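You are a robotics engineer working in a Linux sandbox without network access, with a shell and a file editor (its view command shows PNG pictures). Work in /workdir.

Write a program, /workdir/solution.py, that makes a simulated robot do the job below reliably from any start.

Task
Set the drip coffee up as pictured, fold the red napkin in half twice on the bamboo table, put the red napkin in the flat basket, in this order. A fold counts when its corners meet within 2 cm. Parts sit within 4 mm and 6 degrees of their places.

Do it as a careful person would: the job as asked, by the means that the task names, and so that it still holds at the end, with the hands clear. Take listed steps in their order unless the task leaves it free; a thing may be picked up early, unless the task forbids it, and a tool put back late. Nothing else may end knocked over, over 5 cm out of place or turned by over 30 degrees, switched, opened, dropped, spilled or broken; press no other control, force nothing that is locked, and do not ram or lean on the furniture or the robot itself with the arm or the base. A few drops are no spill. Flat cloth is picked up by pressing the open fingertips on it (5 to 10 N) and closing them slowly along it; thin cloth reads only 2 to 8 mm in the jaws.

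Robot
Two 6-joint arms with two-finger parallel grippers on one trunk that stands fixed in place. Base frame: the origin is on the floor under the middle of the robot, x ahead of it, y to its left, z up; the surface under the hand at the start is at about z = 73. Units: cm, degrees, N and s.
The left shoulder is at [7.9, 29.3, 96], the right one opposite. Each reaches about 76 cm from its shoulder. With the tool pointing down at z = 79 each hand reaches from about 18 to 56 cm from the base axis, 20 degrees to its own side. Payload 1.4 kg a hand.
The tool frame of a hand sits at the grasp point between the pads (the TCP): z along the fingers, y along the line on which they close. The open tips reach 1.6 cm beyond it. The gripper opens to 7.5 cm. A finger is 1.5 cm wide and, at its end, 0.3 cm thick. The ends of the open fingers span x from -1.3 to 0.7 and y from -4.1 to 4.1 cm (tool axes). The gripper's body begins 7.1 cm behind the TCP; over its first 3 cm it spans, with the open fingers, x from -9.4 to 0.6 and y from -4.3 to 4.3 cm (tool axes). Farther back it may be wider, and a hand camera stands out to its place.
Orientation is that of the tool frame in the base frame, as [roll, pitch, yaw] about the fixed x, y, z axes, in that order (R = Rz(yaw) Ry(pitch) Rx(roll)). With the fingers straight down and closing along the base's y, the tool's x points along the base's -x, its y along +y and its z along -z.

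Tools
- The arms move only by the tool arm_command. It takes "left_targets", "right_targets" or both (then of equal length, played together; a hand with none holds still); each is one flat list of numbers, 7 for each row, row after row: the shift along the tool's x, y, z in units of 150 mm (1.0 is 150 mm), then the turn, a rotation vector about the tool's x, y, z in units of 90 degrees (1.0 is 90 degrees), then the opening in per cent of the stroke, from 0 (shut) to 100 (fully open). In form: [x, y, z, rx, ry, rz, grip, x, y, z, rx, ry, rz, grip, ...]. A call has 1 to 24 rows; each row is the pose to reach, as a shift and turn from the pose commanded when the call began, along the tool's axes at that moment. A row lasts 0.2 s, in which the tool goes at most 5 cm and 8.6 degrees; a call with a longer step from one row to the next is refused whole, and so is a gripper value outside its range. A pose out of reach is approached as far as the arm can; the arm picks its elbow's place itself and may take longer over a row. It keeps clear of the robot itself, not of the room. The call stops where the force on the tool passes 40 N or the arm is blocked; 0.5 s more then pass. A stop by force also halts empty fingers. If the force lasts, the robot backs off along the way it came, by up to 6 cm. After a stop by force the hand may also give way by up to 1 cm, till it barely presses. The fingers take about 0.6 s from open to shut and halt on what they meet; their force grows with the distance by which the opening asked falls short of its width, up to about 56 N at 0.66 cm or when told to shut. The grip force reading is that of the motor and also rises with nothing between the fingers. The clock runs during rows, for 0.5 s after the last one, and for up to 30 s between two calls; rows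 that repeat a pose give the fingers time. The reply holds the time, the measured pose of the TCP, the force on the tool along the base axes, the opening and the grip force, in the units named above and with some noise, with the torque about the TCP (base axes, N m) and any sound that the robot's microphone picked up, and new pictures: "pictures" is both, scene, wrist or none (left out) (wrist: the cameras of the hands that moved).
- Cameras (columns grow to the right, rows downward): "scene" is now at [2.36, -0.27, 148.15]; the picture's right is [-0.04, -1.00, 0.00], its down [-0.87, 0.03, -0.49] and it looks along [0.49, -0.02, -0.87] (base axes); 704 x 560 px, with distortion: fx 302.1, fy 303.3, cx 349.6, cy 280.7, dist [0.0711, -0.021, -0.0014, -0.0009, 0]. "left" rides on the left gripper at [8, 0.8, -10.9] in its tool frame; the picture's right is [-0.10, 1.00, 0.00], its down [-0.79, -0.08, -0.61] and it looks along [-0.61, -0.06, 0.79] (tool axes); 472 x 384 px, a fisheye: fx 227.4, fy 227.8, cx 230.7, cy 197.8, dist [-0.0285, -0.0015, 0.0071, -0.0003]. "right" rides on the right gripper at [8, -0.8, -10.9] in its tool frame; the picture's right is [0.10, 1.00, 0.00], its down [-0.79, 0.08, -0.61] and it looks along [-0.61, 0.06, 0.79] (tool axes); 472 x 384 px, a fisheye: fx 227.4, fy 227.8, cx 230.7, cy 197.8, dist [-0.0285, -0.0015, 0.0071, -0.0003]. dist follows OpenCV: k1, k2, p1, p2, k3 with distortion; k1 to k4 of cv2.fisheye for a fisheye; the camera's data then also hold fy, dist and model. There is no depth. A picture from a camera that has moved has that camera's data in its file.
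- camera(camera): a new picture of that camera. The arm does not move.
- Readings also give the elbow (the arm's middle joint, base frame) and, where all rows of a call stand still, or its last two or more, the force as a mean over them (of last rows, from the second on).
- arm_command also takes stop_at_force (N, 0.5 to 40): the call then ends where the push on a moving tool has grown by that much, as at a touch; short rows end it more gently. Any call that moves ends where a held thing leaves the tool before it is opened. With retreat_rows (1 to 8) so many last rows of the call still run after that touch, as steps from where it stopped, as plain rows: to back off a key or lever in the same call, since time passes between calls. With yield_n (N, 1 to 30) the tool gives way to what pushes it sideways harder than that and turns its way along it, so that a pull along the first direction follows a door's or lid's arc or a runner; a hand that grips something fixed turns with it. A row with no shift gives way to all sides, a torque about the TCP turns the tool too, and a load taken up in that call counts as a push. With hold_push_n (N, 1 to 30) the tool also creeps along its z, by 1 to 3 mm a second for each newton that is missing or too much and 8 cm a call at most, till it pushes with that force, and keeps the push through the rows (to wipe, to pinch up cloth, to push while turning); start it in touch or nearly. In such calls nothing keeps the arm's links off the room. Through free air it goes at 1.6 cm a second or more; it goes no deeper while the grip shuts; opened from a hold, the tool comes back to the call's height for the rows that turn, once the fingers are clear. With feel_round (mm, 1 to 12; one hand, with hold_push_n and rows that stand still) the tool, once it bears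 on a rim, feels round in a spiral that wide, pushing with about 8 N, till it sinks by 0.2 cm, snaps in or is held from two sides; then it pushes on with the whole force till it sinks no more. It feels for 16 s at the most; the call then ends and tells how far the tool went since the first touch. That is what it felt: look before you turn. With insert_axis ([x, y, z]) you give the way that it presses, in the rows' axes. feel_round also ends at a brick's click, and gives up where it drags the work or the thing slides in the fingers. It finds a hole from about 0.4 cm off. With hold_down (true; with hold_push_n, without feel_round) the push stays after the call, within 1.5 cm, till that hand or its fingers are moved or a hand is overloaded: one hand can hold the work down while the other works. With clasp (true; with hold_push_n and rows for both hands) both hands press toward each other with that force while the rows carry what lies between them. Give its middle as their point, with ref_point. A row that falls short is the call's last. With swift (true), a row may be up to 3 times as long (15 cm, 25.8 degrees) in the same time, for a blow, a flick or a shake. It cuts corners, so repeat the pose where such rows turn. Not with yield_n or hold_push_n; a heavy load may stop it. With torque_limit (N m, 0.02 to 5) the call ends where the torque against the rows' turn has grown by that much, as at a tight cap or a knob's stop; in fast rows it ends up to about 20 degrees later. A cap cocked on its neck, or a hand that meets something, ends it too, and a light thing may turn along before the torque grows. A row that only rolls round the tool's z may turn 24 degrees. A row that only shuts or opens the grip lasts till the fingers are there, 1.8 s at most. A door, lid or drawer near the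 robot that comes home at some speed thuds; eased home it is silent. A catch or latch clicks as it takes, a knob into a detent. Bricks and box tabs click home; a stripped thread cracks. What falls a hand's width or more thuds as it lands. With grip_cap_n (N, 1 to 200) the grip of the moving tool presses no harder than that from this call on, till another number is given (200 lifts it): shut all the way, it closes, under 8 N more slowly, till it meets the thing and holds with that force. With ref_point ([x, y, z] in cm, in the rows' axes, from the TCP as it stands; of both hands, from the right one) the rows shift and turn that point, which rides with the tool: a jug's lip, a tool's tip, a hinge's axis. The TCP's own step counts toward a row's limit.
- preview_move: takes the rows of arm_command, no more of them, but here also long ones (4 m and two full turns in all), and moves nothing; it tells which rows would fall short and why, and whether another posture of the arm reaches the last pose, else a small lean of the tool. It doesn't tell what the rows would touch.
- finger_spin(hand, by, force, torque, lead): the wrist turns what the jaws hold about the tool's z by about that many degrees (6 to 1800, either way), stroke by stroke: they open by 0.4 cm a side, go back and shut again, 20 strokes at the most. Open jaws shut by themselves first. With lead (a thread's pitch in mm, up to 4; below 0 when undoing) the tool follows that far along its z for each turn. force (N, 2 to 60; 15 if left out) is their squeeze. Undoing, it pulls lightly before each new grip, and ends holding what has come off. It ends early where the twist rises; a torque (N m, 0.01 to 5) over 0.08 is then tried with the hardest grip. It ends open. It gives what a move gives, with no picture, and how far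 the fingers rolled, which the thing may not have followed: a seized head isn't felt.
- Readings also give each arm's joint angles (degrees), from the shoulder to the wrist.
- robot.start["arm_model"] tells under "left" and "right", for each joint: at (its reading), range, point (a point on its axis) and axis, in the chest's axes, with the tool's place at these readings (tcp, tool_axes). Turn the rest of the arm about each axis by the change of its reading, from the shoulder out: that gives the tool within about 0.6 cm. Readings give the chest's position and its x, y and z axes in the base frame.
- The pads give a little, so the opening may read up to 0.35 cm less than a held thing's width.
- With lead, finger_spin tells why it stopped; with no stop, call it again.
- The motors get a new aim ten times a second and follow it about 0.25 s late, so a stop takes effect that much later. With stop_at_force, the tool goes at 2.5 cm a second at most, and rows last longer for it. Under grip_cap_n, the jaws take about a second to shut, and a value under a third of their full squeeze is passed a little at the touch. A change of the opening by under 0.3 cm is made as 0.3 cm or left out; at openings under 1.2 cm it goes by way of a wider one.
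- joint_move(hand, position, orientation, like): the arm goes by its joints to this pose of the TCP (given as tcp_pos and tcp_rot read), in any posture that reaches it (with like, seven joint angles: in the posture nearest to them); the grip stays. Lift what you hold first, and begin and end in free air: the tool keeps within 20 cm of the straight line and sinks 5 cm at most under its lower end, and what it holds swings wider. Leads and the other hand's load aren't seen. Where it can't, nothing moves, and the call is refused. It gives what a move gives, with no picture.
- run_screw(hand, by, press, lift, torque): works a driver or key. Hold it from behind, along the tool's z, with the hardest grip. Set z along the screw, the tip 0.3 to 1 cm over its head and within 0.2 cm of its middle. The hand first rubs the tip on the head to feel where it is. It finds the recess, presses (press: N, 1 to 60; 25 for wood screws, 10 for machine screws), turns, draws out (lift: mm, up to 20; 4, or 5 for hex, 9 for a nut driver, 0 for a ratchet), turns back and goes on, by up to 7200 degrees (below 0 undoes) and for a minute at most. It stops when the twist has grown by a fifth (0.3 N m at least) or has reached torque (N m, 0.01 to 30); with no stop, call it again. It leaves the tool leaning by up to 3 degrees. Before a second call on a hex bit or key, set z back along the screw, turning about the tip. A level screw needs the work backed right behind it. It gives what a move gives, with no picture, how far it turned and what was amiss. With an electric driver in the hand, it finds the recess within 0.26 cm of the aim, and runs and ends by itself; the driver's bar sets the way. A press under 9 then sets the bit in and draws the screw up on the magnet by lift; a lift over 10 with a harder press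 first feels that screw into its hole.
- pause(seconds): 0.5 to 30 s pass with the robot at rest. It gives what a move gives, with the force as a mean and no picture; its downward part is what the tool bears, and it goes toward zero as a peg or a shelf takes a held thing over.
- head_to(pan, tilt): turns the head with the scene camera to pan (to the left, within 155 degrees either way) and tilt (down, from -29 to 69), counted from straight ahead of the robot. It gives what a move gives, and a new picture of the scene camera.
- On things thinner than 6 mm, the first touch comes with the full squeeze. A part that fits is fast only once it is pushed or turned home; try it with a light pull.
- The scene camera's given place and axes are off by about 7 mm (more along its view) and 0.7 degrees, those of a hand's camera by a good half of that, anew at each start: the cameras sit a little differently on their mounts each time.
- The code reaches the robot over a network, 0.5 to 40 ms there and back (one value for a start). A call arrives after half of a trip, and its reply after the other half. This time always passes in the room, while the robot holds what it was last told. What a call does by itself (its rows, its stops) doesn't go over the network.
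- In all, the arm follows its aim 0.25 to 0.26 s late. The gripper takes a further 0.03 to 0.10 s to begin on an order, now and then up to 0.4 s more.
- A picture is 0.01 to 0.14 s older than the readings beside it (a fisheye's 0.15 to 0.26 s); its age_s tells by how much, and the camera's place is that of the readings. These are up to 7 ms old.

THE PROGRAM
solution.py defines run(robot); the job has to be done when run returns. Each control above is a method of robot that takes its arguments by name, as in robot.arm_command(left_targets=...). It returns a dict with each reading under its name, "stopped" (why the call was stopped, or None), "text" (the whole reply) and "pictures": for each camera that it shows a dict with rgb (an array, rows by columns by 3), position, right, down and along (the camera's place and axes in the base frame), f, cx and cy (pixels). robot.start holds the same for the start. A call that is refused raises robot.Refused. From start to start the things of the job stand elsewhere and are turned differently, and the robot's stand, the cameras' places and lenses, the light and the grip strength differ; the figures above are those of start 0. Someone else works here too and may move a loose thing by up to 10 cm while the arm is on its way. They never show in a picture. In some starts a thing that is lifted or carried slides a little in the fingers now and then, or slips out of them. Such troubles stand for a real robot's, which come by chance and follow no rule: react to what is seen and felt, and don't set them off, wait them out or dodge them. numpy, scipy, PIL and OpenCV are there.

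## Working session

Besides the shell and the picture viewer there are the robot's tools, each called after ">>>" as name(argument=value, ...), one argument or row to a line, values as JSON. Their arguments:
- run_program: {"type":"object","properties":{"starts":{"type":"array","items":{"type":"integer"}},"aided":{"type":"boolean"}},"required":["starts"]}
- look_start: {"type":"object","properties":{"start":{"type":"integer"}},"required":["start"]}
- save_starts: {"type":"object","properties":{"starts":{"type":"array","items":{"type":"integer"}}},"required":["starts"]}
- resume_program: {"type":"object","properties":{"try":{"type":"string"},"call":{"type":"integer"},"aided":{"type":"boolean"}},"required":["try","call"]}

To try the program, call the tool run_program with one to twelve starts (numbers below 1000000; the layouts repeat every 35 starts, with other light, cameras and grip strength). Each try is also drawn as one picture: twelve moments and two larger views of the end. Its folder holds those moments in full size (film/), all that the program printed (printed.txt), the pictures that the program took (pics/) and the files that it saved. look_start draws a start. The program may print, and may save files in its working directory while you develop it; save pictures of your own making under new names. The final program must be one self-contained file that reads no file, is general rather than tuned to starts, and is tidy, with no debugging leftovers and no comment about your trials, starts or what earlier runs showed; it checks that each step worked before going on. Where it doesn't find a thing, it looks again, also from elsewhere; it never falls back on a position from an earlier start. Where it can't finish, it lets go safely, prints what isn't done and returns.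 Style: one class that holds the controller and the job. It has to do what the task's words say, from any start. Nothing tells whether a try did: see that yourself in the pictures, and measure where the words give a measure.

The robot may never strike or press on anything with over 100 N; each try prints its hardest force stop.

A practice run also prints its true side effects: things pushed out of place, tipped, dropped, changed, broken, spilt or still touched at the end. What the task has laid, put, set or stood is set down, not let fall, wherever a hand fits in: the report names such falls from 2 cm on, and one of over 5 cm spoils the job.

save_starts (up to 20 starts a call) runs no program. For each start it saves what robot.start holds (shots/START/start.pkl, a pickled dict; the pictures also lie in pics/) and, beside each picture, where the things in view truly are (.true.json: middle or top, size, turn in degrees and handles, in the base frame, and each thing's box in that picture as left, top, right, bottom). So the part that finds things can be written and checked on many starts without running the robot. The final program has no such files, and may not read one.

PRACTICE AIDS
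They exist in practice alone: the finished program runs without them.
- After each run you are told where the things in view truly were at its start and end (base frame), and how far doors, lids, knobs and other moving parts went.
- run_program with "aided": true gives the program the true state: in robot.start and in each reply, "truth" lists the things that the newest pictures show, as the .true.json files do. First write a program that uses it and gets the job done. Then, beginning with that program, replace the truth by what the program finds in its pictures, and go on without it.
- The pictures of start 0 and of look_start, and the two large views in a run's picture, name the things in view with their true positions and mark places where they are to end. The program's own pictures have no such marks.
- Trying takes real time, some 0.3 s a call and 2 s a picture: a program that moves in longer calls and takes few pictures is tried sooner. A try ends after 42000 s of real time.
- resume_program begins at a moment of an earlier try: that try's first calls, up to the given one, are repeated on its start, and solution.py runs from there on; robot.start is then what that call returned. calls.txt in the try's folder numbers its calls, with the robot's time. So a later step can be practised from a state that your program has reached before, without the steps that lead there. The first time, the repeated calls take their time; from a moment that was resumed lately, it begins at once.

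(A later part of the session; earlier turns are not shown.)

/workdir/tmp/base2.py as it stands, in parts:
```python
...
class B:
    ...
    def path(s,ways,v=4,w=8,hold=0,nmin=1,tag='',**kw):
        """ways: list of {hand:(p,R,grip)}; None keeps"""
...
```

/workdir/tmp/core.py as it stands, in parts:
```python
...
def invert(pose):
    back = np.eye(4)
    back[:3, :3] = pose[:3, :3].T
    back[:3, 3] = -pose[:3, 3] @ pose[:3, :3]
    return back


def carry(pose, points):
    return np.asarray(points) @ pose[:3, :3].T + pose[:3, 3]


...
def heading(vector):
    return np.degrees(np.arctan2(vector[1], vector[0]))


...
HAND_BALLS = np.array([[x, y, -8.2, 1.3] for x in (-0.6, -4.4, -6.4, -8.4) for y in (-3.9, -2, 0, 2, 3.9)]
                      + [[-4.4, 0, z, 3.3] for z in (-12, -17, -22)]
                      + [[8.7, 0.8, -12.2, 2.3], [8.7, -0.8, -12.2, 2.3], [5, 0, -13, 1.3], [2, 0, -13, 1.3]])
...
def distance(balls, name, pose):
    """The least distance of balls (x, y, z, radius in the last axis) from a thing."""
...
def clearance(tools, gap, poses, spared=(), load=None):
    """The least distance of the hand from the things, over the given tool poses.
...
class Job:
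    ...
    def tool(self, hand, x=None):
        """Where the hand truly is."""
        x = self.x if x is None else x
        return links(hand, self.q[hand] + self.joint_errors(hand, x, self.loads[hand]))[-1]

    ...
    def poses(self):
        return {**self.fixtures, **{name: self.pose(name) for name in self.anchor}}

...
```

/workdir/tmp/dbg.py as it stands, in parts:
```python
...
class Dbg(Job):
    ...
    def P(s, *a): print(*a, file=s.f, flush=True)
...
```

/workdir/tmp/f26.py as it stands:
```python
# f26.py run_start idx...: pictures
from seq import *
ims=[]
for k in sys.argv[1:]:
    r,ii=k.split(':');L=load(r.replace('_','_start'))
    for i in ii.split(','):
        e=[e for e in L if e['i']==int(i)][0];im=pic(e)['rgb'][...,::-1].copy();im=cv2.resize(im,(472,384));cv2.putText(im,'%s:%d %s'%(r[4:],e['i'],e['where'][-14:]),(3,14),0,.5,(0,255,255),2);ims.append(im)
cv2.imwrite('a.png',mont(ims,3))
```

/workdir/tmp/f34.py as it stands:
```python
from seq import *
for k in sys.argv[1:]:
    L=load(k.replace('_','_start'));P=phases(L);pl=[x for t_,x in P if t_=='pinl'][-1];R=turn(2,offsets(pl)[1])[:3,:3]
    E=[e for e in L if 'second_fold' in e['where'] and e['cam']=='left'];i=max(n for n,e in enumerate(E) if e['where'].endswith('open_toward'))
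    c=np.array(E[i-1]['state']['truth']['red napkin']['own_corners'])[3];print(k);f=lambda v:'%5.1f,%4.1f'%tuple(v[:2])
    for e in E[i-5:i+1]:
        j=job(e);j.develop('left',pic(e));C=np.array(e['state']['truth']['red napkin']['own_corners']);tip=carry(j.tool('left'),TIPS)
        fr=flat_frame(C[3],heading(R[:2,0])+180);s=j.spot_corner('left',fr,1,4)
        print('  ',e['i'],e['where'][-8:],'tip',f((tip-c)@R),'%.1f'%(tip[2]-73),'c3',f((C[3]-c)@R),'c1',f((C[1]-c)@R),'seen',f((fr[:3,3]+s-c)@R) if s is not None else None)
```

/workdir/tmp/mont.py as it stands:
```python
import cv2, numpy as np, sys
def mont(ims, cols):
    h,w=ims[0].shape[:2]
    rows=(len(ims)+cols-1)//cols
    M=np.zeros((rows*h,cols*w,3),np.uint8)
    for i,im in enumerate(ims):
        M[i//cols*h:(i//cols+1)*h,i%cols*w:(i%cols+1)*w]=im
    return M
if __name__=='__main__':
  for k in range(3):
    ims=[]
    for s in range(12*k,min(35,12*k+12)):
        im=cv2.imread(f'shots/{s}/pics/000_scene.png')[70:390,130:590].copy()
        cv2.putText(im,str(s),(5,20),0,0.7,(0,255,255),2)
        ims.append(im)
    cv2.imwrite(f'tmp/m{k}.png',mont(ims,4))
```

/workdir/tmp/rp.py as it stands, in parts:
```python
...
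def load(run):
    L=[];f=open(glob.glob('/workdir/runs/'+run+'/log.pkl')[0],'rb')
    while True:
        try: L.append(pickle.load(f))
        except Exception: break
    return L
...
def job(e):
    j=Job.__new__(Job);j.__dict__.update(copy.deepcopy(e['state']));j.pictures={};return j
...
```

```bash
cd /workdir/tmp && sed -n 178,250p ../runs/049_start1090/out.txt | cut -c1-190; cat /workdir/src/40_plan.py
```

```text
  obs77 r  phi:70 lid:62/64  | lid off [ 0.14 -0.01  0.65] tilt 1.0 ERR [-0.11 -0.12  0.05] ttilt 2
#110 t251 w1227 set_down>nudge r 3 [ 69.05 -11.36  90.43] lag [0.78 0.02 1.09] F [0.0, 0.6, 1.2] gap 1.45 32.3 
  obs78 r  phi:83 lid!48/47/45  | lid off [-0.35 -0.12  0.24] tilt 0.2 ERR [-0.28 -0.12  0.24] ttilt 0
#111 t256 w1258 set_down>nudge r 24 [ 68.59 -11.46  90.04] lag [ 0.26 -0.06  0.52] F [-0.5, -0.4, 0.0] gap 1.45 31.7 
#112 t259 w1266 set_down>let_go>fingers r 5 [ 68.5  -11.48  89.93] lag [ 0.18 -0.07  0.42] F [-0.2, 0.5, 0.8] gap 2.03 0.1 
  obs79 r  phi:83  | lid off [ 0.  0. -0.] tilt 0.0 ERR [ 0.07  0.01 -0.  ] ttilt 0
#113 t261 w1274 set_down>let_go>fingers r 4 [ 68.56 -11.42  89.66] lag [ 0.26 -0.02  0.16] F [0.1, 0.2, 0.4] gap 2.73 0.0 
  obs80 r  phi:81  | lid off [0. 0. 0.] tilt 0.0 ERR [0.07 0.01 0.  ] ttilt 0
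#114 t263 w1283 set_down>let_go>withdraw r 7 [ 66.96 -11.92  92.57] lag [ 0.12 -0.05 -0.37] F [0.8, -0.2, 0.3] gap 2.73 0.0 
  obs81 r  ser:92 tea:71 pot:75 bas:57/79  | pot off [-24.82  -6.25  -1.16] tilt 0.0 ERR [ 0.16 -0.24 -0.01] ttilt 0
#115 t268 w1298 take>grasp>travel r 21 [ 43.65 -26.55  82.32] lag [ 0.05 -0.03  0.18] F [0.1, 0.1, 0.3] gap 6.35 0.0 
  obs82 r  ser:76 tea:54/69 pot:52/58 bas:55/75  | pot off [-24.82  -6.26  -1.16] tilt 0.0 ERR [ 0.16 -0.25 -0.01] ttilt 0
#116 t270 w1308 take>grasp r 9 [ 43.71 -26.65  77.34] lag [0.1  0.05 0.22] F [0.2, -0.3, -0.1] gap 6.35 0.0 
  obs83 r  pot:57/65 bas:66  | pot off [-24.82  -6.25  -1.16] tilt 0.0 ERR [ 0.16 -0.24 -0.01] ttilt 0
#117 t272 w1314 take>grasp>nudge r 3 [ 43.5  -26.78  76.69] lag [-0.02  0.02  0.08] F [0.6, -0.5, -0.6] gap 6.35 0.0 
#118 t273 w1319 take>grasp>fingers r 4 [ 43.52 -26.82  76.67] lag [ 0.   -0.02  0.06] F [-1.1, 0.5, 0.0] gap 4.55 0.0 
#119 t275 w1324 take>grasp>fingers r 3 [ 43.52 -26.83  76.68] lag [ 0.   -0.02  0.07] F [-0.4, -0.4, 0.4] gap 4.03 31.7 
  obs84 r  pot:89 bas:54/60  | pot off [-25.3   -6.4    0.16] tilt 2.4 ERR [ 0.29 -0.28 -0.09] ttilt 1
#120 t277 w1336 take r 7 [ 43.08 -26.9   78.11] lag [-0.42 -0.05 -0.56] F [-0.5, 0.6, -1.1] gap 4.03 31.1 
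  obs85 r  ser:94 pot:75  | pot off [-0.4  -0.39  2.45] tilt 0.5 ERR [ 0.06 -0.1  -0.2 ] ttilt 0
#122 t283 w1368 set_down>travel r 25 [ 68.09 -21.29  80.37] lag [-0.27 -0.1  -0.2 ] F [0.0, 0.0, -0.2] gap 4.03 31.5 
  obs86 r  ser:95 pot:75  | pot off [ 0.06 -0.24  1.71] tilt 0.3 ERR [ 0.03 -0.04 -0.14] ttilt 0
#123 t285 w1379 set_down>nudge r 6 [ 68.56 -21.12  79.63] lag [-0.23 -0.28 -0.27] F [-1.8, -0.6, -0.6] gap 4.03 31.5 
  obs87 r  ser:94 pot:72  | pot off [-0.03  0.07  1.25] tilt 0.2 ERR [ 0.04 -0.02 -0.2 ] ttilt 0
#124 t286 w1386 set_down>nudge r 3 [ 68.49 -20.8   79.18] lag [-0.25 -0.2  -0.31] F [-0.5, 0.2, -0.8] gap 4.03 31.2 
  obs88 r  ser:88 pot:68  | pot off [ 0.06 -0.02  0.48] tilt 0.3 ERR [ 0.03 -0.1  -0.17] ttilt 0
#125 t288 w1397 set_down>nudge r 6 [ 68.56 -20.88  78.41] lag [-0.22 -0.26 -0.19] F [0.0, 0.0, -0.4] gap 4.03 31.3 
  obs89 r  ser:81 pot:70  | pot off [ 0.08  0.02 -0.11] tilt 0.2 ERR [ 0.05 -0.07 -0.16] ttilt 0
#126 t289 w1405 set_down>nudge r 3 [ 68.57 -20.85  77.82] lag [-0.15 -0.28 -0.11] F [0.0, 0.7, -0.8] gap 4.03 31.3 
#127 t291 w1413 set_down>let_go>fingers r 5 [ 68.82 -20.74  77.81] lag [ 0.09 -0.15 -0.11] F [0.4, 0.3, 0.2] gap 4.44 0.0 
  obs90 r  ser:86 pot:74  | pot off [ 0.11  0.02 -0.09] tilt 1.1 ERR [ 0.1  -0.03 -0.14] ttilt 0
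#128 t293 w1419 set_down>let_go>fingers r 4 [ 68.77 -20.72  77.68] lag [ 0.08 -0.13 -0.23] F [0.4, 0.1, -1.0] gap 5.45 0.0 
  obs91 r  ser:95 phi:80 pot:86  | pot off [ 0.14  0.04 -0.09] tilt 1.2 ERR [ 0.1  -0.03 -0.14] ttilt 0
#129 t295 w1429 set_down>let_go>withdraw r 8 [ 67.16 -21.35  81.63] lag [ 0.18  0.12 -0.33] F [1.7, 0.4, -1.4] gap 5.45 0.1 
  obs92 r  ser:98 tea:68 pot?40/48 bas:75  | tea off [-5.35 -8.85 -1.2 ] tilt 0.2 ERR [ 0.   -0.1  -0.05] ttilt 0
#130 t298 w1439 take>grasp>travel r 9 [ 56.62 -26.08  81.44] lag [ 0.02  0.06 -0.33] F [0.8, 0.7, -0.1] gap 6.84 0.1 
  obs93 r  ser:98 tea:71 bas:67  | tea off [-5.35 -8.84 -1.2 ] tilt 0.2 ERR [ 0.01 -0.1  -0.05] ttilt 0
#131 t300 w1448 take>grasp r 9 [ 56.94 -26.23  77.5 ] lag [0.21 0.02 0.28] F [-0.9, -0.7, -0.3] gap 6.84 0.1 
  obs94 r  ser:91 tea:82 bas:59/57  | tea off [-5.34 -8.84 -1.2 ] tilt 0.2 ERR [ 0.02 -0.1  -0.05] ttilt 0
#132 t302 w1454 take>grasp>nudge r 3 [ 56.66 -26.21  76.95] lag [0.17 0.07 0.32] F [-0.2, -0.1, 0.6] gap 6.84 0.1 
#133 t304 w1462 take>grasp>fingers r 4 [ 56.59 -26.22  76.87] lag [0.1  0.06 0.24] F [-0.1, -0.8, 0.7] gap 5.05 0.2 
#134 t306 w1470 take>grasp>fingers r 3 [ 56.62 -26.21  76.85] lag [0.14 0.12 0.23] F [-0.2, 0.0, 1.3] gap 4.52 30.9 
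  obs95 r  ser:93 tea:75 bas:73  | tea off [-5.71 -8.83 -0.07] tilt 1.2 ERR [ 0.11 -0.09 -0.02] ttilt 1
#135 t308 w1485 take r 7 [ 56.18 -26.21  77.99] lag [-0.39 -0.01 -0.82] F [-0.1, -0.1, -1.3] gap 4.52 30.1 
  obs96 r  ser:100 tea:89  | tea off [-0.13 -0.45  2.52] tilt 0.2 ERR [ 0.04 -0.12 -0.13] ttilt 3
#136 t311 w1502 set_down>travel r 14 [ 61.82 -17.96  80.67] lag [-0.23 -0.25 -0.17] F [-0.7, -0.2, -0.9] gap 4.52 30.1 
  obs97 r  ser:100 tea:89  | tea off [0.08 0.03 1.82] tilt 0.2 ERR [ 0.05 -0.03 -0.03] ttilt 3
#137 t313 w1510 set_down>nudge r 6 [ 62.05 -17.48  79.95] lag [-0.14 -0.18 -0.2 ] F [-1.0, -0.8, -0.6] gap 4.52 30.2 
  obs98 r  ser:100 tea:85  | tea off [-0.06 -0.01  1.3 ] tilt 0.3 ERR [ 0.01 -0.06 -0.04] ttilt 3
#138 t314 w1516 set_down>nudge r 3 [ 61.92 -17.5   79.43] lag [-0.17 -0.19 -0.21] F [-0.4, -0.1, -0.6] gap 4.52 30.0 
  obs99 r  ser:100 tea:94  | tea off [0.02 0.14 0.66] tilt 0.4 ERR [ 0.07 -0.13  0.01] ttilt 3
#139 t316 w1526 set_down>nudge r 6 [ 61.97 -17.39  78.76] lag [-0.18 -0.19  0.03] F [-2.1, 0.3, 0.1] gap 4.52 30.1 
  obs100 r  ser:98 tea:94  | tea off [0.21 0.1  0.44] tilt 0.9 ERR [ 0.04  0.04 -0.01] ttilt 2
#140 t318 w1541 set_down>nudge r 6 [ 62.13 -17.42  78.53] lag [-0.02 -0.16  0.65] F [-0.6, 0.3, 1.4] gap 4.52 30.3 
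  obs101 r  ser:98 tea:89  | tea off [0.16 0.1  0.08] tilt 0.1 ERR [ 0.02  0.04 -0.07] ttilt 3
#141 t319 w1551 set_down>nudge r 3 [ 62.14 -17.42  78.19] lag [ 0.13 -0.1   0.72] F [-0.2, 0.1, 1.5] gap 4.52 30.3 
#142 t321 w1563 set_down>let_go>fingers r 5 [ 62.07 -17.35  77.74] lag [ 0.07 -0.08  0.29] F [-1.4, -0.5, -0.4] gap 5.22 0.0 
  obs102 r  ser:100 tea:72  | tea off [0.02 0.09 0.03] tilt 1.1 ERR [-0.05  0.02 -0.02] ttilt 0
#143 t323 w1573 set_down>let_go>fingers r 4 [ 62.03 -17.41  77.66] lag [ 0.05 -0.03  0.24] F [0.5, -0.9, 0.3] gap 5.89 0.2 
  obs103 r  ser:98 tea:86 pot:66  | tea off [0.02 0.07 0.03] tilt 1.2 ERR [-0.05 -0.   -0.01] ttilt 0
#144 t325 w1582 set_down>let_go>withdraw r 7 [ 60.84 -17.62  81.  ] lag [-0.01 -0.06 -0.56] F [-0.3, 0.4, -1.3] gap 5.89 0.1 
COFFEE DONE at call 144
#146 t331 w1603 find_napkin>survey>park>travel r 25 [ 22.14 -40.84 100.04] lag [0.14 0.16 0.04] F [0.0, 0.3, 0.2] gap 5.89 0.2 
  obs104 s  ser:98 phi:59/64 lid?21 tea:100 pot?44/44 bas:81 
    NAP 104 s [43.5 28.6  0.1] [42.5 -1.7  0.1] [72.8 -3.3  0.1] [73.8 26.9  0.1] 1.0
#148 t333 w1612 first_fold>pinch>travel l 1 [22.   40.93 99.91] lag [ 0.  0. -0.] F [-0.7, 0.1, 0.1] gap 7.51 0.2 
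  obs105 l  nap:85 
    NAP 105 l [43.5 28.6  0.1] [42.5 -1.7  0.1] [72.8 -3.3  0.1] [73.8 26.9  0.1] 1.0
#149 t338 w1628 first_fold>pinch>travel l 21 [43.82 23.59 84.1 ] lag [ 0.11 -0.1   0.38] F [-0.1, 0.5, -0.1] gap 4.99 0.1 
#150 t339 w1630 first_fold>pinch>travel r 1 [ 22.19 -40.81 100.02] lag [ 0.07  0.1  -0.  ] F [-0.2, -0.4, 0.1] gap 5.89 0.1 
  obs106 r  nap:100 
    NAP 106 r [43.5 28.6  0.1] [42.5 -1.7  0.1] [72.8 -3.3  0.1] [73.8 26.9  0.1] 1.0
#152 t345 w1650 first_fold>pinch>travel r 26 [43.24 -4.25 83.9 ] lag [ 0.26 -0.08  0.33] F [-0.7, -0.8, -0.3] gap 4.96 0.1 


# ---------------------------------------------------------------- room to move

# The coffee in the card's order: each part's support, its height on it, and how deep it dips in.
STACKING = {'tumbler': ('server', BOARD, 0.7), 'phin': ('tumbler', 7.25, 0.55), 'press': ('phin', 1.95, 4.15),
            'lid': ('phin', 5.4, 0.7), 'pot': ('server', BOARD, 0.7), 'tea': ('server', BOARD, 0.7)}
# How each part is held: its width in the jaws and the height of the fingertips on it.
GRIPS = {'tumbler': (5.5, 5.2), 'phin': (5.4, 3.5), 'press': (1.2, 2.7), 'lid': (1.45, 1.8),
         'pot': (4.1, 2.3), 'tea': (4.6, 2.3)}
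PAD = np.array([-0.35, 0, 0.9])
TIPS = np.array([0.2, 0, TIP])
GRIP_FORCE = 35
LEANS = range(10, 57, 4)
# Flat things as rounded boxes: corner radius, bottom, top and half the straight lengths.
SLABS = {'server': [(2.07, 0, RING_TOP, 6.4, 4.7)], 'basket': [(1.5, 0, 2.4, 8.5, 8.5)],
         'napkin': [(0.1, 0, 0.1, 15, 15)], 'card': [(0.1, 0, 31, 5, 28)], 'table': [(0.1, -30, 0, 200, 200)]}
CARD = shift(8.3) @ turn(1, 28) @ shift(5)  # it leans back, close behind the server
HAND_BALLS = np.array([[x, y, -8.2, 1.3] for x in (-0.6, -4.4, -6.4, -8.4) for y in (-3.9, -2, 0, 2, 3.9)]
                      + [[-4.4, 0, z, 3.3] for z in (-12, -17, -22)]
                      + [[8.7, 0.8, -12.2, 2.3], [8.7, -0.8, -12.2, 2.3], [5, 0, -13, 1.3], [2, 0, -13, 1.3]])
FINGER_BALLS = np.array([[0.7 - r - share * (2 - 2 * r + 0.86 * (TIP - z)), r, z, r] for share in (0, 0.5, 1)
                         for z, r in ((1.4, 0.2), (0, 0.3), (-1.5, 0.45), (-3, 0.75), (-4.5, 1.1), (-6, 1.3))])


def opening(width):
    return min(width + 2.2, STROKE)


def seat(name, poses):
    support, height, _ = STACKING[name]
    return poses[support] @ shift(*SEATS.get(name, (0, 0))[:2], height)


def supports(name):
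    return {STACKING[name][0]} | supports(STACKING[name][0]) if name in STACKING else set()


def grip_pose(name, foot, yaw, lean):
    """The tool's pose for holding a part that stands upright at foot."""
    pose = tool_pose([0, 0, 0], yaw, lean)
    axis, lowest = carry(pose, PAD), carry(pose, [0.5, 0, TIP])
    return shift(*(foot - [axis[0], axis[1], lowest[2] - GRIPS[name][1]])) @ pose


def tips_pose(spot, yaw, lean, roll=0.0):
    """The tool's pose with its fingertips at a spot; a roll tilts it sideways."""
    return shift(*spot) @ turn(2, yaw) @ turn(0, roll) @ turn(1, 180 - lean) @ shift(*-TIPS)


def distance(balls, name, pose):
    """The least distance of balls (x, y, z, radius in the last axis) from a thing."""
    points = carry(invert(pose), balls[..., :3])
    least = np.inf
    for radius, bottom, top, *straight in BODIES.get(name) or SLABS[name]:
        out = norm(np.maximum(abs(points[..., :2]) - (straight or 0), 0), axis=-1) - radius
        up = np.maximum(points[..., 2] - top, bottom - points[..., 2])
        gap = np.hypot(np.maximum(out, 0), np.maximum(up, 0)) + np.minimum(np.maximum(out, up), 0)
        least = min(least, (gap - balls[..., 3]).min())
    return least


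def clearance(tools, gap, poses, spared=(), load=None):
    """The least distance of the hand from the things, over the given tool poses.

    load is a held part's name and pose in the tool. It and the fingers' ends may touch the spared things.
    """
    fingers = np.vstack([(FINGER_BALLS + [0, gap / 2, 0, 0]) * [1, side, 1, 1] for side in (1, -1)])
    ends, body = fingers[fingers[:, 2] > -2], np.vstack([fingers[fingers[:, 2] <= -2], HAND_BALLS])
    if load:
        rim = [[r * np.cos(a), r * np.sin(a), z] for r, bottom, top in BODIES[load[0]] for z in (bottom, top)
               for a in np.arange(10) * np.pi / 5]
        ends = np.vstack([ends, np.column_stack([carry(load[1], rim), np.zeros(len(rim))])])
    balls = np.vstack([body, ends])
    balls = np.array([np.column_stack([carry(tool, balls[:, :3]), balls[:, 3]]) for tool in tools])
    return min(distance(balls[:, :len(body)] if name in spared else balls, name, pose)
               for name, pose in poses.items() if not (load and name == load[0]))


def outward(hand, point):
    """The level direction from a shoulder to a point."""
    way = np.array([point[0] - 6, point[1] + 30 * SIDE[hand], 0])
    return way / norm(way)


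def best_yaw(hand, name, foot, lean, poses, spared, rise):
    """The merit and the yaw of the best way to come down on a part's place by rise."""
    options = [(-np.inf, 0.0)]
    for swing in range(-90, 91, 10):
        yaw = heading(outward(hand, foot)) + swing
        tools = [shift(z=z) @ grip_pose(name, foot, yaw, lean) for z in (0, rise / 2, rise)]
        slack = min(leeway(hand, tools[0]), leeway(hand, tools[2]))
        if slack > 2:
            room = clearance(tools, opening(GRIPS[name][0]), poses, spared)
            merit = min(room, 1.2) * 2 + min(room, 3) * 0.3 + min(slack, 10) / 8 - abs(swing) / 150
            options.append((merit - 10 * (room < 0.4), yaw))
    return max(options)


def plan_part(name, poses, foot, leans=LEANS):
    """The best merit, hand, lean, and yaws for taking a part and setting it at foot; the merit is over 0 if it can be done."""
    others = {other: pose for other, pose in poses.items() if other != name}
    plans = []
    for hand, lean in itertools.product(SIDE, leans):
        down, yaw_down = best_yaw(hand, name, foot, lean, others, supports(name), STACKING[name][2] + 1)
        if down > -5:
            up, yaw_up = best_yaw(hand, name, poses[name][:3, 3], lean, others, supports(name), 4)
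            plans.append((min(up, down) + 0.2 * max(up, down) - abs(lean) / 50, hand, lean, yaw_up, yaw_down))
    return max(plans, default=(-np.inf, None, 0, 0, 0))


def seating_merit(poses):
    """The merit of the hardest place to come down on, when the parts are set up in their order."""
    poses, merits = dict(poses), []
    for name in STACKING:
        del poses[name]
        merits.append(max(best_yaw(hand, name, seat(name, poses)[:3, 3], lean, poses, supports(name), 2)[0]
                          for hand, lean in itertools.product(SIDE, LEANS)))
        poses[name] = seat(name, poses)
    return min(merits)


def free_spots(poses, cloth, edge):
    """Spots on the table within easy reach that keep off the things and the cloth, the roomiest first."""
    spots = np.array(list(itertools.product(np.arange(max(edge + 5, 30), 53, 2), range(-40, 10, 2), [TABLE])))
    rooms = [min(norm(cloth - spot, axis=1).min(), distance(np.append(spot, 5), 'server', poses['server']),
                 *(distance(np.append(spot, 0), name, pose) for name, pose in poses.items() if name in RINGS)) for spot in spots]
    return [spots[i] for i in np.argsort(rooms)[::-1] if rooms[i] > 4.5]


def plan_aside(name, poses, cloth, edge):
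    """A free spot for a part, and the hand, lean and yaws for bringing it there."""
    others = {other: pose for other, pose in poses.items() if other != name}
    for foot in free_spots(others, cloth, edge)[:5]:
        merit, *plan = plan_part(name, poses, foot, range(-22, 57, 8))
        if merit > 0:
            return foot, *plan
    raise RuntimeError(f'there is no room to handle the {name}')


def ring_grip(way, poses):
    """The merit, hand, width and pose in the server's frame of the best grip round a ring for sliding it along way."""
    grips = [(-np.inf,)]
    for (x, y, radius), hand, lean, swing in itertools.product(SEATS.values(), SIDE, range(16, 53, 6), range(-80, 81, 10)):
        foot, width = carry(way[0], [x, y, BOARD + 0.1]), 2 * (radius + RING_WALL)
        grip = invert(way[0]) @ tips_pose(foot, heading(outward(hand, foot)) + swing, lean)
        slack = min(leeway(hand, pose @ grip) for pose in way[::2])
        if slack > 3:
            room = clearance([pose @ grip for pose in way], opening(width), poses, ['server'])
            grips.append((min(room, 1.2) - 0.7 - 10 * (room < 0.7) + min(slack, 10) / 20 - lean / 200, hand, width, grip))
    return max(grips, key=lambda grip: grip[0])


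def plan_slide(poses, cloth, wanted):
    """A short way for the empty server to where its seating merit is over wanted, and a grip for it; or None."""
    outline = np.array([[x, y, 1] for x in np.linspace(-6.4, 6.4, 7) for y in np.linspace(-4.7, 4.7, 4)])
    others, ways = {name: pose for name, pose in poses.items() if name not in ('server', 'table')}, []
    for x, y, angle in itertools.product(range(-8, 1), range(-6, 7, 3), range(-78, 79, 13)):
        way = [shift(x * share, y * share) @ poses['server'] @ turn(2, angle * share) for share in np.linspace(0, 1, 5)]
        balls = np.array([np.column_stack([carry(pose, outline), np.full(len(outline), 2.07)]) for pose in way])
        if all(distance(balls[1:], name, pose) > min(1.0, distance(balls[0], name, pose)) for name, pose in others.items()) \
                and distance(np.column_stack([cloth, np.ones(len(cloth))]), 'server', way[-1]) > 0:
            big, pot, tea = (norm(carry(way[-1], [*ring[:2], 0])[:2] - [6, -30]) for ring in SEATS.values())
            effort = 0.4 * np.hypot(x, y) + abs(angle) / 15 + 3 * (np.hypot(x, y) > 4.5 or abs(angle) > 30)
            ways.append((max(2 * max(pot + 1, tea - 1) - big, 64) + effort, len(ways), way))
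    for _, _, way in sorted(ways)[:6]:
        if seating_merit({**poses, 'server': way[-1]}) > wanted:
            merit, *grip = ring_grip(way, poses)
            if merit > 0:
                return way, *grip
    return None


def steps_between(start, end, stride, angle):
    change = untwist(invert(start) @ end)
    return int(np.ceil(max(norm(change[:3]) / stride, norm(change[3:]) / angle, 1e-6)))


def plan_route(hand, hands, goal, gap, poses, spared=(), load=None):
    """Waypoints that rise, cross and come down, as low as the things allow; and their clearance."""
    def raised(pose, height, back):
        low, out = pose[2, 3], outward(hand, pose[:3, 3])
        pose = shift(*-back * out) @ shift(z=max(height - low, 0)) @ pose
        for _ in range(20):
            q = joints(hand, pose)
            step = (float(body_room(hand, q) < 2.5) - (q[2] < 30)) * out - [0, 0, q[3] > 85 and pose[2, 3] > low + 1]
            if not step.any():
                break
            pose = shift(*step) @ pose
        return pose

    def apart(tools):
        return min(room_between({**hands, hand: tool}) for tool in tools)

    start = hands[hand]
    wanted = min(2.5, clearance([start, goal], gap, poses, spared, load) - 0.1)
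    lowest, routes = max(start[2, 3], goal[2, 3]), []
    for height, (back, aside) in itertools.product(np.arange(lowest, max(lowest + 5, 103), 2), ((0, 0), (5, 0), (10, 0), (0, 10))):
        way = [start, raised(start, height, 0), raised(shift(y=-aside * SIDE[hand]) @ goal, height, back), goal]
        if back or aside:
            way.insert(3, raised(goal, min(height, goal[2, 3] + 4), 0))
        tools = [blend(a, b, share) for a, b in zip(way, way[1:])
                 for share in np.linspace(0, 1, steps_between(a, b, 1.5, 6) + 1)[1:]]
        over = [tool for tool in tools if min(norm((tool - end)[:2, 3]) for end in (start, goal)) > 1.5]
        room = min(clearance(tools, gap, poses, spared, load) - wanted,
                   clearance(over, gap, poses, (), load) - min(wanted, 1.5) if over else 0)
        room += min(0, min(leeway(hand, tool) for tool in tools) - 0.5)
        room += min(0, apart(tools[::2]) - min(2.5, apart([start, goal]) - 0.2))
        routes.append((room, way[1:]))
        if room >= 0:
            break
    room, way = max(routes, key=lambda route: route[0])
    return way, room + wanted
```

```bash
cd /workdir/tmp && cat > f37.py <<'E'
from rp import *
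L=load(sys.argv[1].replace('_','_start'))
for e in L:
    if e['i'] in range(int(sys.argv[2]),int(sys.argv[3])):
        j=job(e);T=j.tool('right');P=j.poses()
        b=np.column_stack([carry(T,HAND_BALLS[:,:3]),HAND_BALLS[:,3]])
        for n in sys.argv[4:]:
            if n not in P: continue
            d=[distance(x,n,P[n]) for x in b];k=np.argmin(d)
            print(e['i'],n,'%.2f'%d[k],HAND_BALLS[k],'in tool',carry(invert(T),P[n][:3,3]).round(1),'lean %.0f yaw %.0f'%(np.degrees(np.arccos(-T[2,2])),heading(-T[:2,0])))
E
python f37.py 049_1090 96 104 lid phin; grep -n "BODIES" -A8 ../src/20_shapes.py | head -40; python f26.py 049_1090:99,100,101,103
```

```text
96 lid 3.79 [-8.4  3.9 -8.2  1.3] in tool [-10.9   5.1  -1.2] lean 27 yaw 12
96 phin 3.80 [-8.4  3.9 -8.2  1.3] in tool [-8.4  5.2  3.5] lean 27 yaw 12
97 lid 2.96 [-8.4  3.9 -8.2  1.3] in tool [-11.    4.5  -2. ] lean 27 yaw 12
97 phin 2.97 [-8.4  3.9 -8.2  1.3] in tool [-8.4  4.6  2.7] lean 27 yaw 12
98 lid 2.58 [-8.4  3.9 -8.2  1.3] in tool [-11.3   4.5  -2.5] lean 27 yaw 12
98 phin 2.60 [-8.4  3.9 -8.2  1.3] in tool [-8.8  4.7  2.3] lean 27 yaw 12
99 lid 2.11 [-8.4  3.9 -8.2  1.3] in tool [-11.6   4.5  -3. ] lean 27 yaw 12
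99 phin 2.14 [-8.4  3.9 -8.2  1.3] in tool [-9.   4.6  1.7] lean 27 yaw 12
100 lid 1.91 [-8.4  3.9 -8.2  1.3] in tool [-11.6   4.5  -3.2] lean 28 yaw 13
100 phin 1.94 [-8.4  3.9 -8.2  1.3] in tool [-9.   4.6  1.5] lean 28 yaw 13
101 lid 1.53 [-8.4  3.9 -8.2  1.3] in tool [-11.7   4.5  -3.7] lean 27 yaw 12
101 phin 1.56 [-8.4  3.9 -8.2  1.3] in tool [-9.2  4.6  1.1] lean 27 yaw 12
102 lid 1.22 [-8.4  3.9 -8.2  1.3] in tool [-11.9   4.5  -4.1] lean 26 yaw 12
102 phin 1.27 [-8.4  3.9 -8.2  1.3] in tool [-9.4  4.6  0.6] lean 26 yaw 12
103 lid 4.39 [-8.4  3.9 -8.2  1.3] in tool [-11.6   4.6  -0.7] lean 26 yaw 12
103 phin 4.40 [-8.4  3.9 -8.2  1.3] in tool [-9.1  4.6  4.1] lean 26 yaw 12
67:BODIES = {
68-    'tumbler': [(2.8, 0, 7.8)],
69-    'phin': [(2.7, 0, 6.1), (3.7, 0.5, 0.8)],
70-    'press': [(2.25, 0, 0.2), (0.25, 0, 2.7), (0.6, 2.7, 4.0)],
71-    'lid': [(2.9, 0, 0.7), (1.8, 0, 1.2), (0.7, 0, 3.1)],
72-    'pot': [(2.08, 0, 4.6)],
73-    'tea': [(1.55, 0, 1.5), (2.05, 1.5, 3.0), (2.33, 3.0, 4.2)],
74-}
75:HEIGHTS = {name: max(top for _, _, top in body) for name, body in BODIES.items()}
76-# A finger's outer edge on the camera's side and its inner edge on the far side, from the pad outward.
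77-FINGER_BACK = np.array([[0.49, 0.33, 1.27], [0.5, 0.5, 0.37], [0.51, 0.64, -0.63], [0.52, 0.91, -1.63],
78-                        [0.54, 1.34, -2.63], [0.55, 1.74, -3.63], [0.56, 2.15, -4.63]])
79-FINGER_FACE = np.array([[-0.46, -0.02, 1.37], [-1.59, 0.02, 0.47], [-2.68, 0.08, -0.73], [-3.66, 0.14, -1.93],
80-                        [-4.7, 0.2, -3.13]])
```

View /workdir/tmp/a.png

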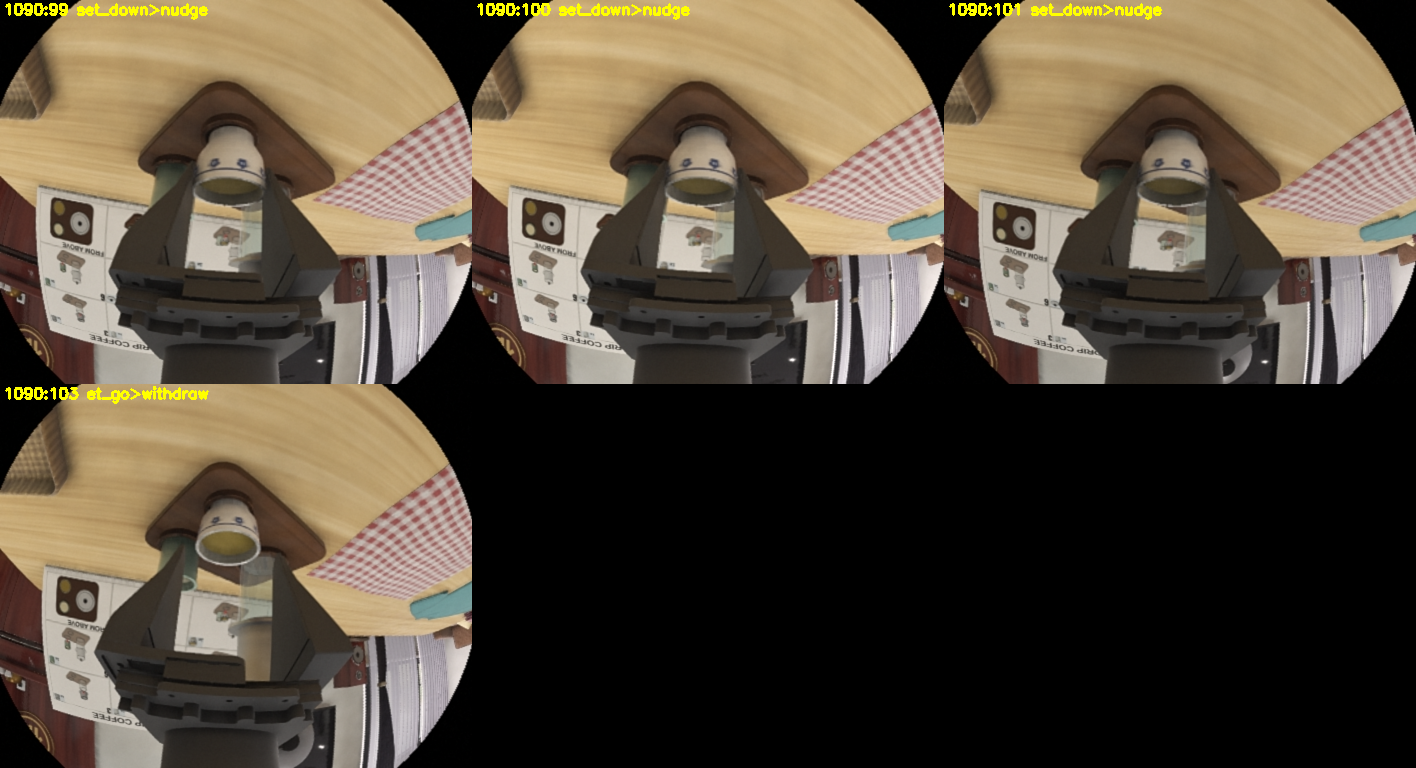

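```bash
cd /workdir/tmp && cat rp.py | head -60; cat > f38.py <<'E'
from rp import *
for d in sorted(glob.glob('/workdir/runs/04[289]_*')+glob.glob('/workdir/runs/03*_*')):
    try: L=load(d.split('/')[-1])
    except Exception as x: continue
    best=None
    for e in L:
        if not e['where'].endswith('let_go>fingers'): continue
        try: j=job(e)
        except Exception as x: break
        if 'lid' not in j.placed or 'lid' not in j.anchor: continue
        h=e['cam'];T=j.tool(h);P=j.poses()
        c=clearance([T],j.gap[h],{'lid':P['lid']})
        if best is None or c<best[0]: best=(c,e['i'],h,carry(invert(T),P['lid'][:3,3]).round(1),np.degrees(np.arccos(-T[2,2])).round(),j.placed[-1])
    if best: print(d.split('/')[-1],'%.2f'%best[0],*best[1:])
E
python f38.py 2>&1 | sort -k2 -n | head -40
```

```text
import pickle,cv2,numpy as np,sys,glob,copy
sys.path.insert(0,'/workdir/tmp')
import core as c
from core import *
from mont import mont
from shapefit import drawfit,NM
np.set_printoptions(precision=2,suppress=True,linewidth=170)
def load(run):
    L=[];f=open(glob.glob('/workdir/runs/'+run+'/log.pkl')[0],'rb')
    while True:
        try: L.append(pickle.load(f))
        except Exception: break
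    return L
def pic(e): return dict(e['pic'],rgb=cv2.imdecode(e['png'],1))
def job(e):
    j=Job.__new__(Job);j.__dict__.update(copy.deepcopy(e['state']));j.pictures={};return j
def show(j,cam,sc=2,names=None):
    p=j.pictures[cam];P={n:j.pose(n) for n in j.anchor}
    return drawfit(p,p['rgb'],j.eye(cam),P,sc,names)
def crop(j,cam,name,im,sc,half=110,z=3):
    u=project(j.pictures[cam],carry(invert(j.eye(cam))@j.pose(name),[0,0,z]))
    x,y=int(u[0]*sc),int(u[1]*sc);h=int(half*sc)
    im=cv2.copyMakeBorder(im,h,h,h,h,0);return im[max(y,0):max(y,0)+2*h,max(x,0):max(x,0)+2*h]
if __name__=='__main__':
    L=load(sys.argv[1]);name=sys.argv[2];ims=[];sc=float(sys.argv[3]);half=int(sys.argv[4])
    for a in sys.argv[5:]:
        raw=a.endswith('r');e=L[int(a.rstrip('r'))];j=job(e);j.observe(e['cam'],pic(e))
        im=show(j,e['cam'],sc,['basket'] if raw else None)
        if raw: im=cv2.resize(pic(e)['rgb'][...,::-1],None,fx=sc,fy=sc,interpolation=cv2.INTER_CUBIC)
        if name!='all': im=crop(j,e['cam'],name,im,sc,half)
        im=np.ascontiguousarray(im);cv2.putText(im,a,(5,20),0,.7,(0,255,255),2);ims.append(im)
    cv2.imwrite('/workdir/tmp/a.png',mont(ims,max(1,min(len(ims),1400//ims[0].shape[1]))))
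049_start1108 0.34 141 right [  4.2   4.2 -11.3] 21.0 pot
036_start723 0.73 104 right [  3.2  -6.4 -10. ] 17.0 lid
049_start1118 0.74 62 right [-9.1  7.8 -4.1] 34.0 lid
032_start579 0.84 113 right [-12.1   3.5  -4.8] 22.0 pot
035_start672 0.95 141 right [-11.8   3.9  -4.3] 27.0 pot
033_start602 0.97 137 right [-12.1   3.7  -4.5] 23.0 pot
035_start674 1.05 80 right [-12.    4.3  -4.3] 27.0 pot
042_start869 1.09 85 right [ 3.5  6.8 -9.8] 13.0 lid
049_start1092 1.12 121 right [-11.7   4.4  -4.1] 27.0 pot
033_start595 1.13 124 right [-11.8   4.7  -4.2] 26.0 pot
033_start605 1.13 111 right [-12.2   3.5  -4.5] 23.0 pot
042_start854 1.14 80 right [-12.4   3.6  -4.6] 23.0 pot
048_start1060 1.14 80 right [-12.6   3.7  -4.8] 22.0 pot
032_start566 1.16 122 right [-11.7   4.8  -4.1] 28.0 pot
036_start724 1.16 83 right [-7.2  9.3 -5.7] 49.0 lid
048_start1083 1.16 111 right [-12.1   3.6  -4.3] 23.0 pot
038_start799 1.17 114 right [-12.2   4.   -4.4] 22.0 pot
042_start864 1.17 97 right [-6.8  9.3 -5.4] 50.0 lid
042_start858 1.22 86 right [-12.5   3.6  -4.6] 23.0 pot
049_start1090 1.22 102 right [-11.9   4.5  -4.1] 26.0 pot
033_start607 1.26 107 right [-12.3   3.8  -4.4] 22.0 pot
032_start581 1.28 108 right [-11.8   4.2  -4. ] 28.0 pot
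036_start727 1.29 89 right [-7.7 -9.3 -4.1] 50.0 pot
042_start840 1.30 123 right [-11.8   4.6  -4. ] 27.0 pot
048_start846 1.34 89 right [-11.8   4.5  -3.9] 28.0 pot
038_start777 1.39 108 right [-11.3   5.3  -3.3] 32.0 pot
049_start1116 1.39 89 right [-11.7   4.7  -3.8] 27.0 pot
038_start776 1.40 78 right [-12.    4.4  -3.9] 28.0 pot
038_start796 1.41 83 right [-9.   8.6 -3.8] 41.0 lid
035_start671 1.42 107 right [-11.8   4.3  -3.7] 30.0 pot
049_start1094 1.42 64 right [-8.5  8.8 -3.8] 45.0 lid
036_start700 1.47 88 right [-12.2   4.7  -4. ] 26.0 pot
035_start675 1.49 116 right [-12.3   5.   -4.1] 26.0 pot
042_start843 1.54 72 right [-11.4   5.5  -3.3] 32.0 pot
049_start1097 1.58 73 right [-12.1   3.7  -3.8] 28.0 pot
032_start569 1.59 65 right [-8.7  8.7 -3.3] 46.0 lid
038_start792 1.59 120 right [-11.4   5.3  -3.1] 32.0 pot
033_start604 1.60 64 right [-8.5  8.7 -3.2] 45.0 lid
036_start705 1.61 109 right [-12.1   3.9  -3.7] 27.0 pot
049_start1085 1.61 108 right [-11.8   4.8  -3.7] 27.0 pot
```

```bash
cd /workdir/tmp && cat > f39.py <<'E'
from rp import *
L=load(sys.argv[1].replace('_','_start'))
for e in L:
    if e['i'] in range(int(sys.argv[2]),int(sys.argv[3])):
        T=e['state']['truth'];r=e['state']['reading']
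        print(e['i'],e['where'][-16:],*[(n[-5:],np.array(T[n]['centre']),T[n].get('tilt')) for n in sys.argv[4:] if n in T],r['right_tcp_rot'],r['right_joint angles'] if 'right_joint angles' in r else '')
E
python f39.py 049_1090 91 105 'phin lid' 'phin cup' 'small tumbler'; python - <<'E'
import sys;sys.path.insert(0,'/workdir/tmp')
from rp import *
L=load('049_start1090');print(L[100]['state']['truth']['phin lid']);print(L[99]['state']['truth']['phin lid']);print(L[101]['state']['truth']['phin lid'])
E
ls ../runs/049_start1090/film
```

```text
91 >let_go>withdraw ('n lid', array([ 69.6, -11.6,  88.4]), 0) ('n cup', array([ 69.7, -11.6,  84.5]), 0) ('mbler', array([ 69.8, -11.6,  78.1]), 0) [178.5, 43.4, -152.7] [4.0, 61.1, 0.0, 56.2, 22.3, 72.8, -17.5]
92 ake>grasp>travel ('n lid', array([ 69.6, -11.6,  88.4]), 0) ('n cup', array([ 69.7, -11.6,  84.5]), 0) ('mbler', array([ 69.8, -11.6,  78.1]), 0) [177.9, 30.5, -176.8] [3.0, 42.4, 0.0, 86.8, 20.3, 87.8, -0.2]
93 take>grasp ('n lid', array([ 69.6, -11.6,  88.4]), 0) ('n cup', array([ 69.7, -11.6,  84.5]), 0) ('mbler', array([ 69.8, -11.6,  78.1]), 0) [178.3, 30.8, -176.9] [3.0, 47.0, 0.0, 88.6, 13.5, 88.2, -0.1]
94 take>grasp>nudge ('n lid', array([ 69.6, -11.6,  88.4]), 0) ('n cup', array([ 69.7, -11.6,  84.5]), 0) ('mbler', array([ 69.8, -11.6,  78.1]), 0) [178.0, 30.5, -177.5] [3.0, 47.4, 0.0, 89.4, 12.8, 88.3, 0.4]
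95 take ('n lid', array([ 69.6, -11.6,  88.4]), 0) ('n cup', array([ 69.7, -11.6,  84.5]), 0) ('mbler', array([ 69.8, -11.6,  78.1]), 0) [177.7, 29.2, -177.7] [3.0, 46.0, 0.0, 88.6, 16.1, 88.1, 0.6]
96 set_down>travel ('n lid', array([ 69.6, -11.6,  88.4]), 0) ('n cup', array([ 69.7, -11.6,  84.5]), 0) ('mbler', array([ 69.8, -11.6,  78.1]), 0) [177.5, 27.7, -169.5] [11.0, 61.4, 0.0, 52.2, 38.7, 87.8, 0.4]
97 set_down>nudge ('n lid', array([ 69.6, -11.6,  88.4]), 0) ('n cup', array([ 69.7, -11.6,  84.5]), 0) ('mbler', array([ 69.8, -11.6,  78.1]), 0) [177.6, 27.6, -168.9] [11.5, 63.2, 0.0, 50.4, 38.8, 87.8, 0.3]
98 set_down>nudge ('n lid', array([ 69.6, -11.6,  88.4]), 0) ('n cup', array([ 69.7, -11.6,  84.5]), 0) ('mbler', array([ 69.8, -11.6,  78.1]), 0) [177.6, 27.5, -168.9] [11.5, 63.3, 0.0, 51.4, 37.8, 87.8, 0.3]
99 set_down>nudge ('n lid', array([ 69.6, -11.6,  88.4]), 0) ('n cup', array([ 69.7, -11.6,  84.5]), 0) ('mbler', array([ 69.8, -11.6,  78.1]), 0) [177.4, 27.9, -169.0] [11.4, 63.4, 0.0, 52.9, 35.8, 87.6, 0.3]
100 set_down>nudge ('n lid', array([ 69.4, -11.6,  89.1]), 18) ('n cup', array([ 69.9, -11.6,  84.5]), 0) ('mbler', array([ 69.8, -11.6,  78.1]), 0) [177.4, 28.3, -169.0] [11.3, 63.6, 0.0, 53.2, 34.9, 87.5, 0.3]
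101 set_down>nudge ('n lid', array([ 66.9, -12.2,  90.1]), 83) ('n cup', array([ 70.1, -11.6,  84.5]), 1) ('mbler', array([ 69.9, -11.6,  78.1]), 1) [177.0, 27.5, -169.2] [11.1, 64.9, 0.0, 51.1, 36.5, 87.1, 0.3]
102 n>let_go>fingers ('n lid', array([ 66.5, -11.8,  89.9]), 87) ('n cup', array([ 69.9, -11.6,  84.5]), 0) ('mbler', array([ 69.8, -11.6,  78.1]), 0) [176.7, 27.0, -169.3] [11.2, 65.7, 0.0, 50.6, 36.7, 87.0, 0.4]
103 >let_go>withdraw ('n lid', array([ 65.3, -12.1,  92.3]), 98) ('n cup', array([ 69.9, -11.6,  84.5]), 0) ('mbler', array([ 69.8, -11.6,  78.1]), 0) [176.7, 26.6, -169.4] [11.0, 59.6, 0.0, 54.7, 39.1, 86.9, 0.4]
104 nd_napkin>survey ('n lid', array([ 63.7, -27.4,  74.6]), 135) ('n cup', array([ 69.9, -11.6,  84.5]), 0) ('mbler', array([ 69.8, -11.6,  78.1]), 0) [178.1, 0.5, 158.3] [-32.7, -7.6, 0.0, 106.9, 80.5, 88.0, -11.0]
{'name': 'phin lid', 'centre': [69.4, -11.6, 89.1], 'size': [5.8, 5.7, 3.1], 'yaw': -80.0, 'tilt': 18, 'foot_top_z': [86.7, 91.6]}
{'name': 'phin lid', 'centre': [69.6, -11.6, 88.4], 'size': [5.8, 5.7, 3.1], 'yaw': -82.0, 'tilt': 0, 'foot_top_z': [86.8, 89.9]}
{'name': 'phin lid', 'centre': [66.9, -12.2, 90.1], 'size': [5.8, 5.7, 3.1], 'yaw': -77.0, 'tilt': 83, 'foot_top_z': [87.0, 93.3]}
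00_0s.png
01_39s.png
02_64s.png
03_102s.png
04_143s.png
05_200s.png
06_256s.png
07_350s.png
08_465s.png
09_554s.png
10_589s.png
11_642s.png
```

```bash
cd /workdir/tmp && cat f28.py f30.py f26.py; python f34.py 049_1118 049_1092 049_1105 049_1116
```

```text
# f28.py run_start...: left-hand zooms through the fold-2 release and comb
from seq import *
ims=[]
for k in sys.argv[1:]:
    L=load(k.replace('_','_start'));E=[e for e in L if 'second_fold' in e['where'] and e['cam']=='left']
    i=max(n for n,e in enumerate(E) if e['where'].endswith('open_toward'))
    for n in (-1,0,1,2,4,5):
        if i+n>=len(E): ims.append(np.zeros((270,300,3),'u1'));continue
        e=E[i+n];im=pic(e)['rgb'][...,::-1];im=cv2.resize(im[50:266,115:355][::-1,::-1],(300,270),interpolation=cv2.INTER_CUBIC)
        im=np.clip(im*1.2,0,255).astype('u1');cv2.putText(im,'%s:%d %s'%(k[4:],e['i'],e['where'][-8:]),(3,14),0,.5,(0,255,255),2);ims.append(im)
cv2.imwrite('a.png',mont(ims,6))
# f30.py run_start:idx,...  wrist pictures with cloth spots and true corners
from seq import *
ims=[]
for k in sys.argv[1:]:
    r,ii=k.split(':');L=load(r.replace('_','_start'))
    for i in ii.split(','):
        e=[e for e in L if e['i']==int(i)][0];j=job(e);c=e['cam'];p=j.develop(c,pic(e));eye=j.eye(c);im=p['rgb'][...,::-1].copy()
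        S=cloth_spots(p,eye)
        for u in project(p,carry(invert(eye),S[::3])): cv2.circle(im,tuple(int(v) for v in u),0,(0,255,0),-1)
        for n,u in enumerate(project(p,carry(invert(eye),np.array(e['state']['truth']['red napkin']['own_corners'])))): cv2.circle(im,tuple(int(v) for v in u),3,(255,255,0),1)
        cv2.putText(im,'%s:%d %s'%(r[4:],e['i'],e['where'][-14:]),(3,14),0,.5,(0,255,255),2);ims.append(cv2.resize(im,(472,384)))
cv2.imwrite('a.png',mont(ims,3))
# f26.py run_start idx...: pictures
from seq import *
ims=[]
for k in sys.argv[1:]:
    r,ii=k.split(':');L=load(r.replace('_','_start'))
    for i in ii.split(','):
        e=[e for e in L if e['i']==int(i)][0];im=pic(e)['rgb'][...,::-1].copy();im=cv2.resize(im,(472,384));cv2.putText(im,'%s:%d %s'%(r[4:],e['i'],e['where'][-14:]),(3,14),0,.5,(0,255,255),2);ims.append(im)
cv2.imwrite('a.png',mont(ims,3))
049_1118
   177 old>lead tip  -9.9,-2.3 7.3 c3   0.0, 0.0 c1  -9.1,-1.1 seen  -0.2,-0.7
   179 old>lead tip  -5.8,-2.2 6.4 c3   0.0, 0.0 c1  -5.0,-1.1 seen  -0.2,-0.6
   181 old>lead tip  -4.4,-2.1 3.7 c3   0.0, 0.0 c1  -3.5,-1.0 seen  -0.4,-0.4
   183 old>lead tip  -3.4,-2.0 1.8 c3   0.0, 0.0 c1  -2.6,-0.9 seen  -0.8,-0.3
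   188 old>lead tip  -3.7,-1.9 1.2 c3   0.0, 0.0 c1  -2.7,-0.6 seen  -0.8,-0.5
   189 n_toward tip  -2.5,-2.1 1.6 c3   0.0, 0.0 c1  -0.3,-1.2 seen  -0.8,-0.4
049_1092
   184 old>lead tip  -9.6,-2.3 7.4 c3   0.0, 0.0 c1  -9.4,-1.2 seen   0.4,-0.6
   186 old>lead tip  -5.3,-2.5 6.3 c3   0.1,-0.0 c1  -5.1,-1.3 seen   0.3,-0.7
   188 old>lead tip  -3.8,-2.8 3.8 c3   0.1,-0.0 c1  -3.7,-1.6 seen   0.4,-0.7
   190 old>lead tip  -2.4,-2.7 1.9 c3   0.0, 0.0 c1  -2.4,-1.5 seen   0.4,-0.7
   195 old>lead tip  -2.4,-2.5 1.3 c3   0.0, 0.0 c1  -2.3,-1.2 seen   0.3,-0.8
   196 n_toward tip  -1.4,-3.1 1.3 c3   0.0, 0.1 c1   0.4,-1.2 seen   0.4,-0.8
049_1105
   143 old>lead tip -10.1,-1.8 7.3 c3   0.0, 0.0 c1  -9.2,-1.2 seen  -0.3, 0.1
   145 old>lead tip  -6.0,-1.8 6.3 c3   0.0, 0.0 c1  -5.1,-1.2 seen  -0.4, 0.1
   147 old>lead tip  -4.4,-1.8 3.7 c3   0.0, 0.0 c1  -3.5,-1.1 seen  -0.4, 0.1
   149 old>lead tip  -3.1,-1.8 2.0 c3   0.0, 0.0 c1  -2.2,-1.1 seen  -0.2, 0.2
   154 old>lead tip  -3.2,-1.0 1.2 c3   0.0, 0.0 c1  -2.3,-0.2 seen  -0.2,-0.0
   155 n_toward tip  -1.8,-1.7 1.4 c3   0.0, 0.0 c1   0.4, 0.3 seen  -0.3, 0.0
049_1116
   143 old>lead tip -10.4, 0.2 7.3 c3  -0.1, 0.0 c1 -10.2, 0.2 seen  -0.6, 1.1
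   145 old>lead tip  -6.3, 0.2 6.3 c3  -0.1, 0.0 c1  -6.1, 0.2 seen  -0.7, 1.3
   147 old>lead tip  -4.8, 0.3 3.7 c3  -0.1, 0.0 c1  -4.6, 0.4 seen  -0.7, 1.3
   149 old>lead tip  -3.5, 0.2 2.0 c3   0.0, 0.0 c1  -3.2, 0.2 seen  -0.6, 1.9
   154 old>lead tip  -3.5, 0.4 1.4 c3   0.0, 0.0 c1  -3.3, 0.5 seen  -0.7, 2.0
   155 n_toward tip  -2.3, 0.6 1.2 c3  -0.1, 0.0 c1  -0.4, 0.7 seen  -0.9, 1.9
```

```bash
cd /workdir/tmp && python f28.py 049_1118 049_1092 049_1116 049_1094 049_1105
```

```text
(no output)
```

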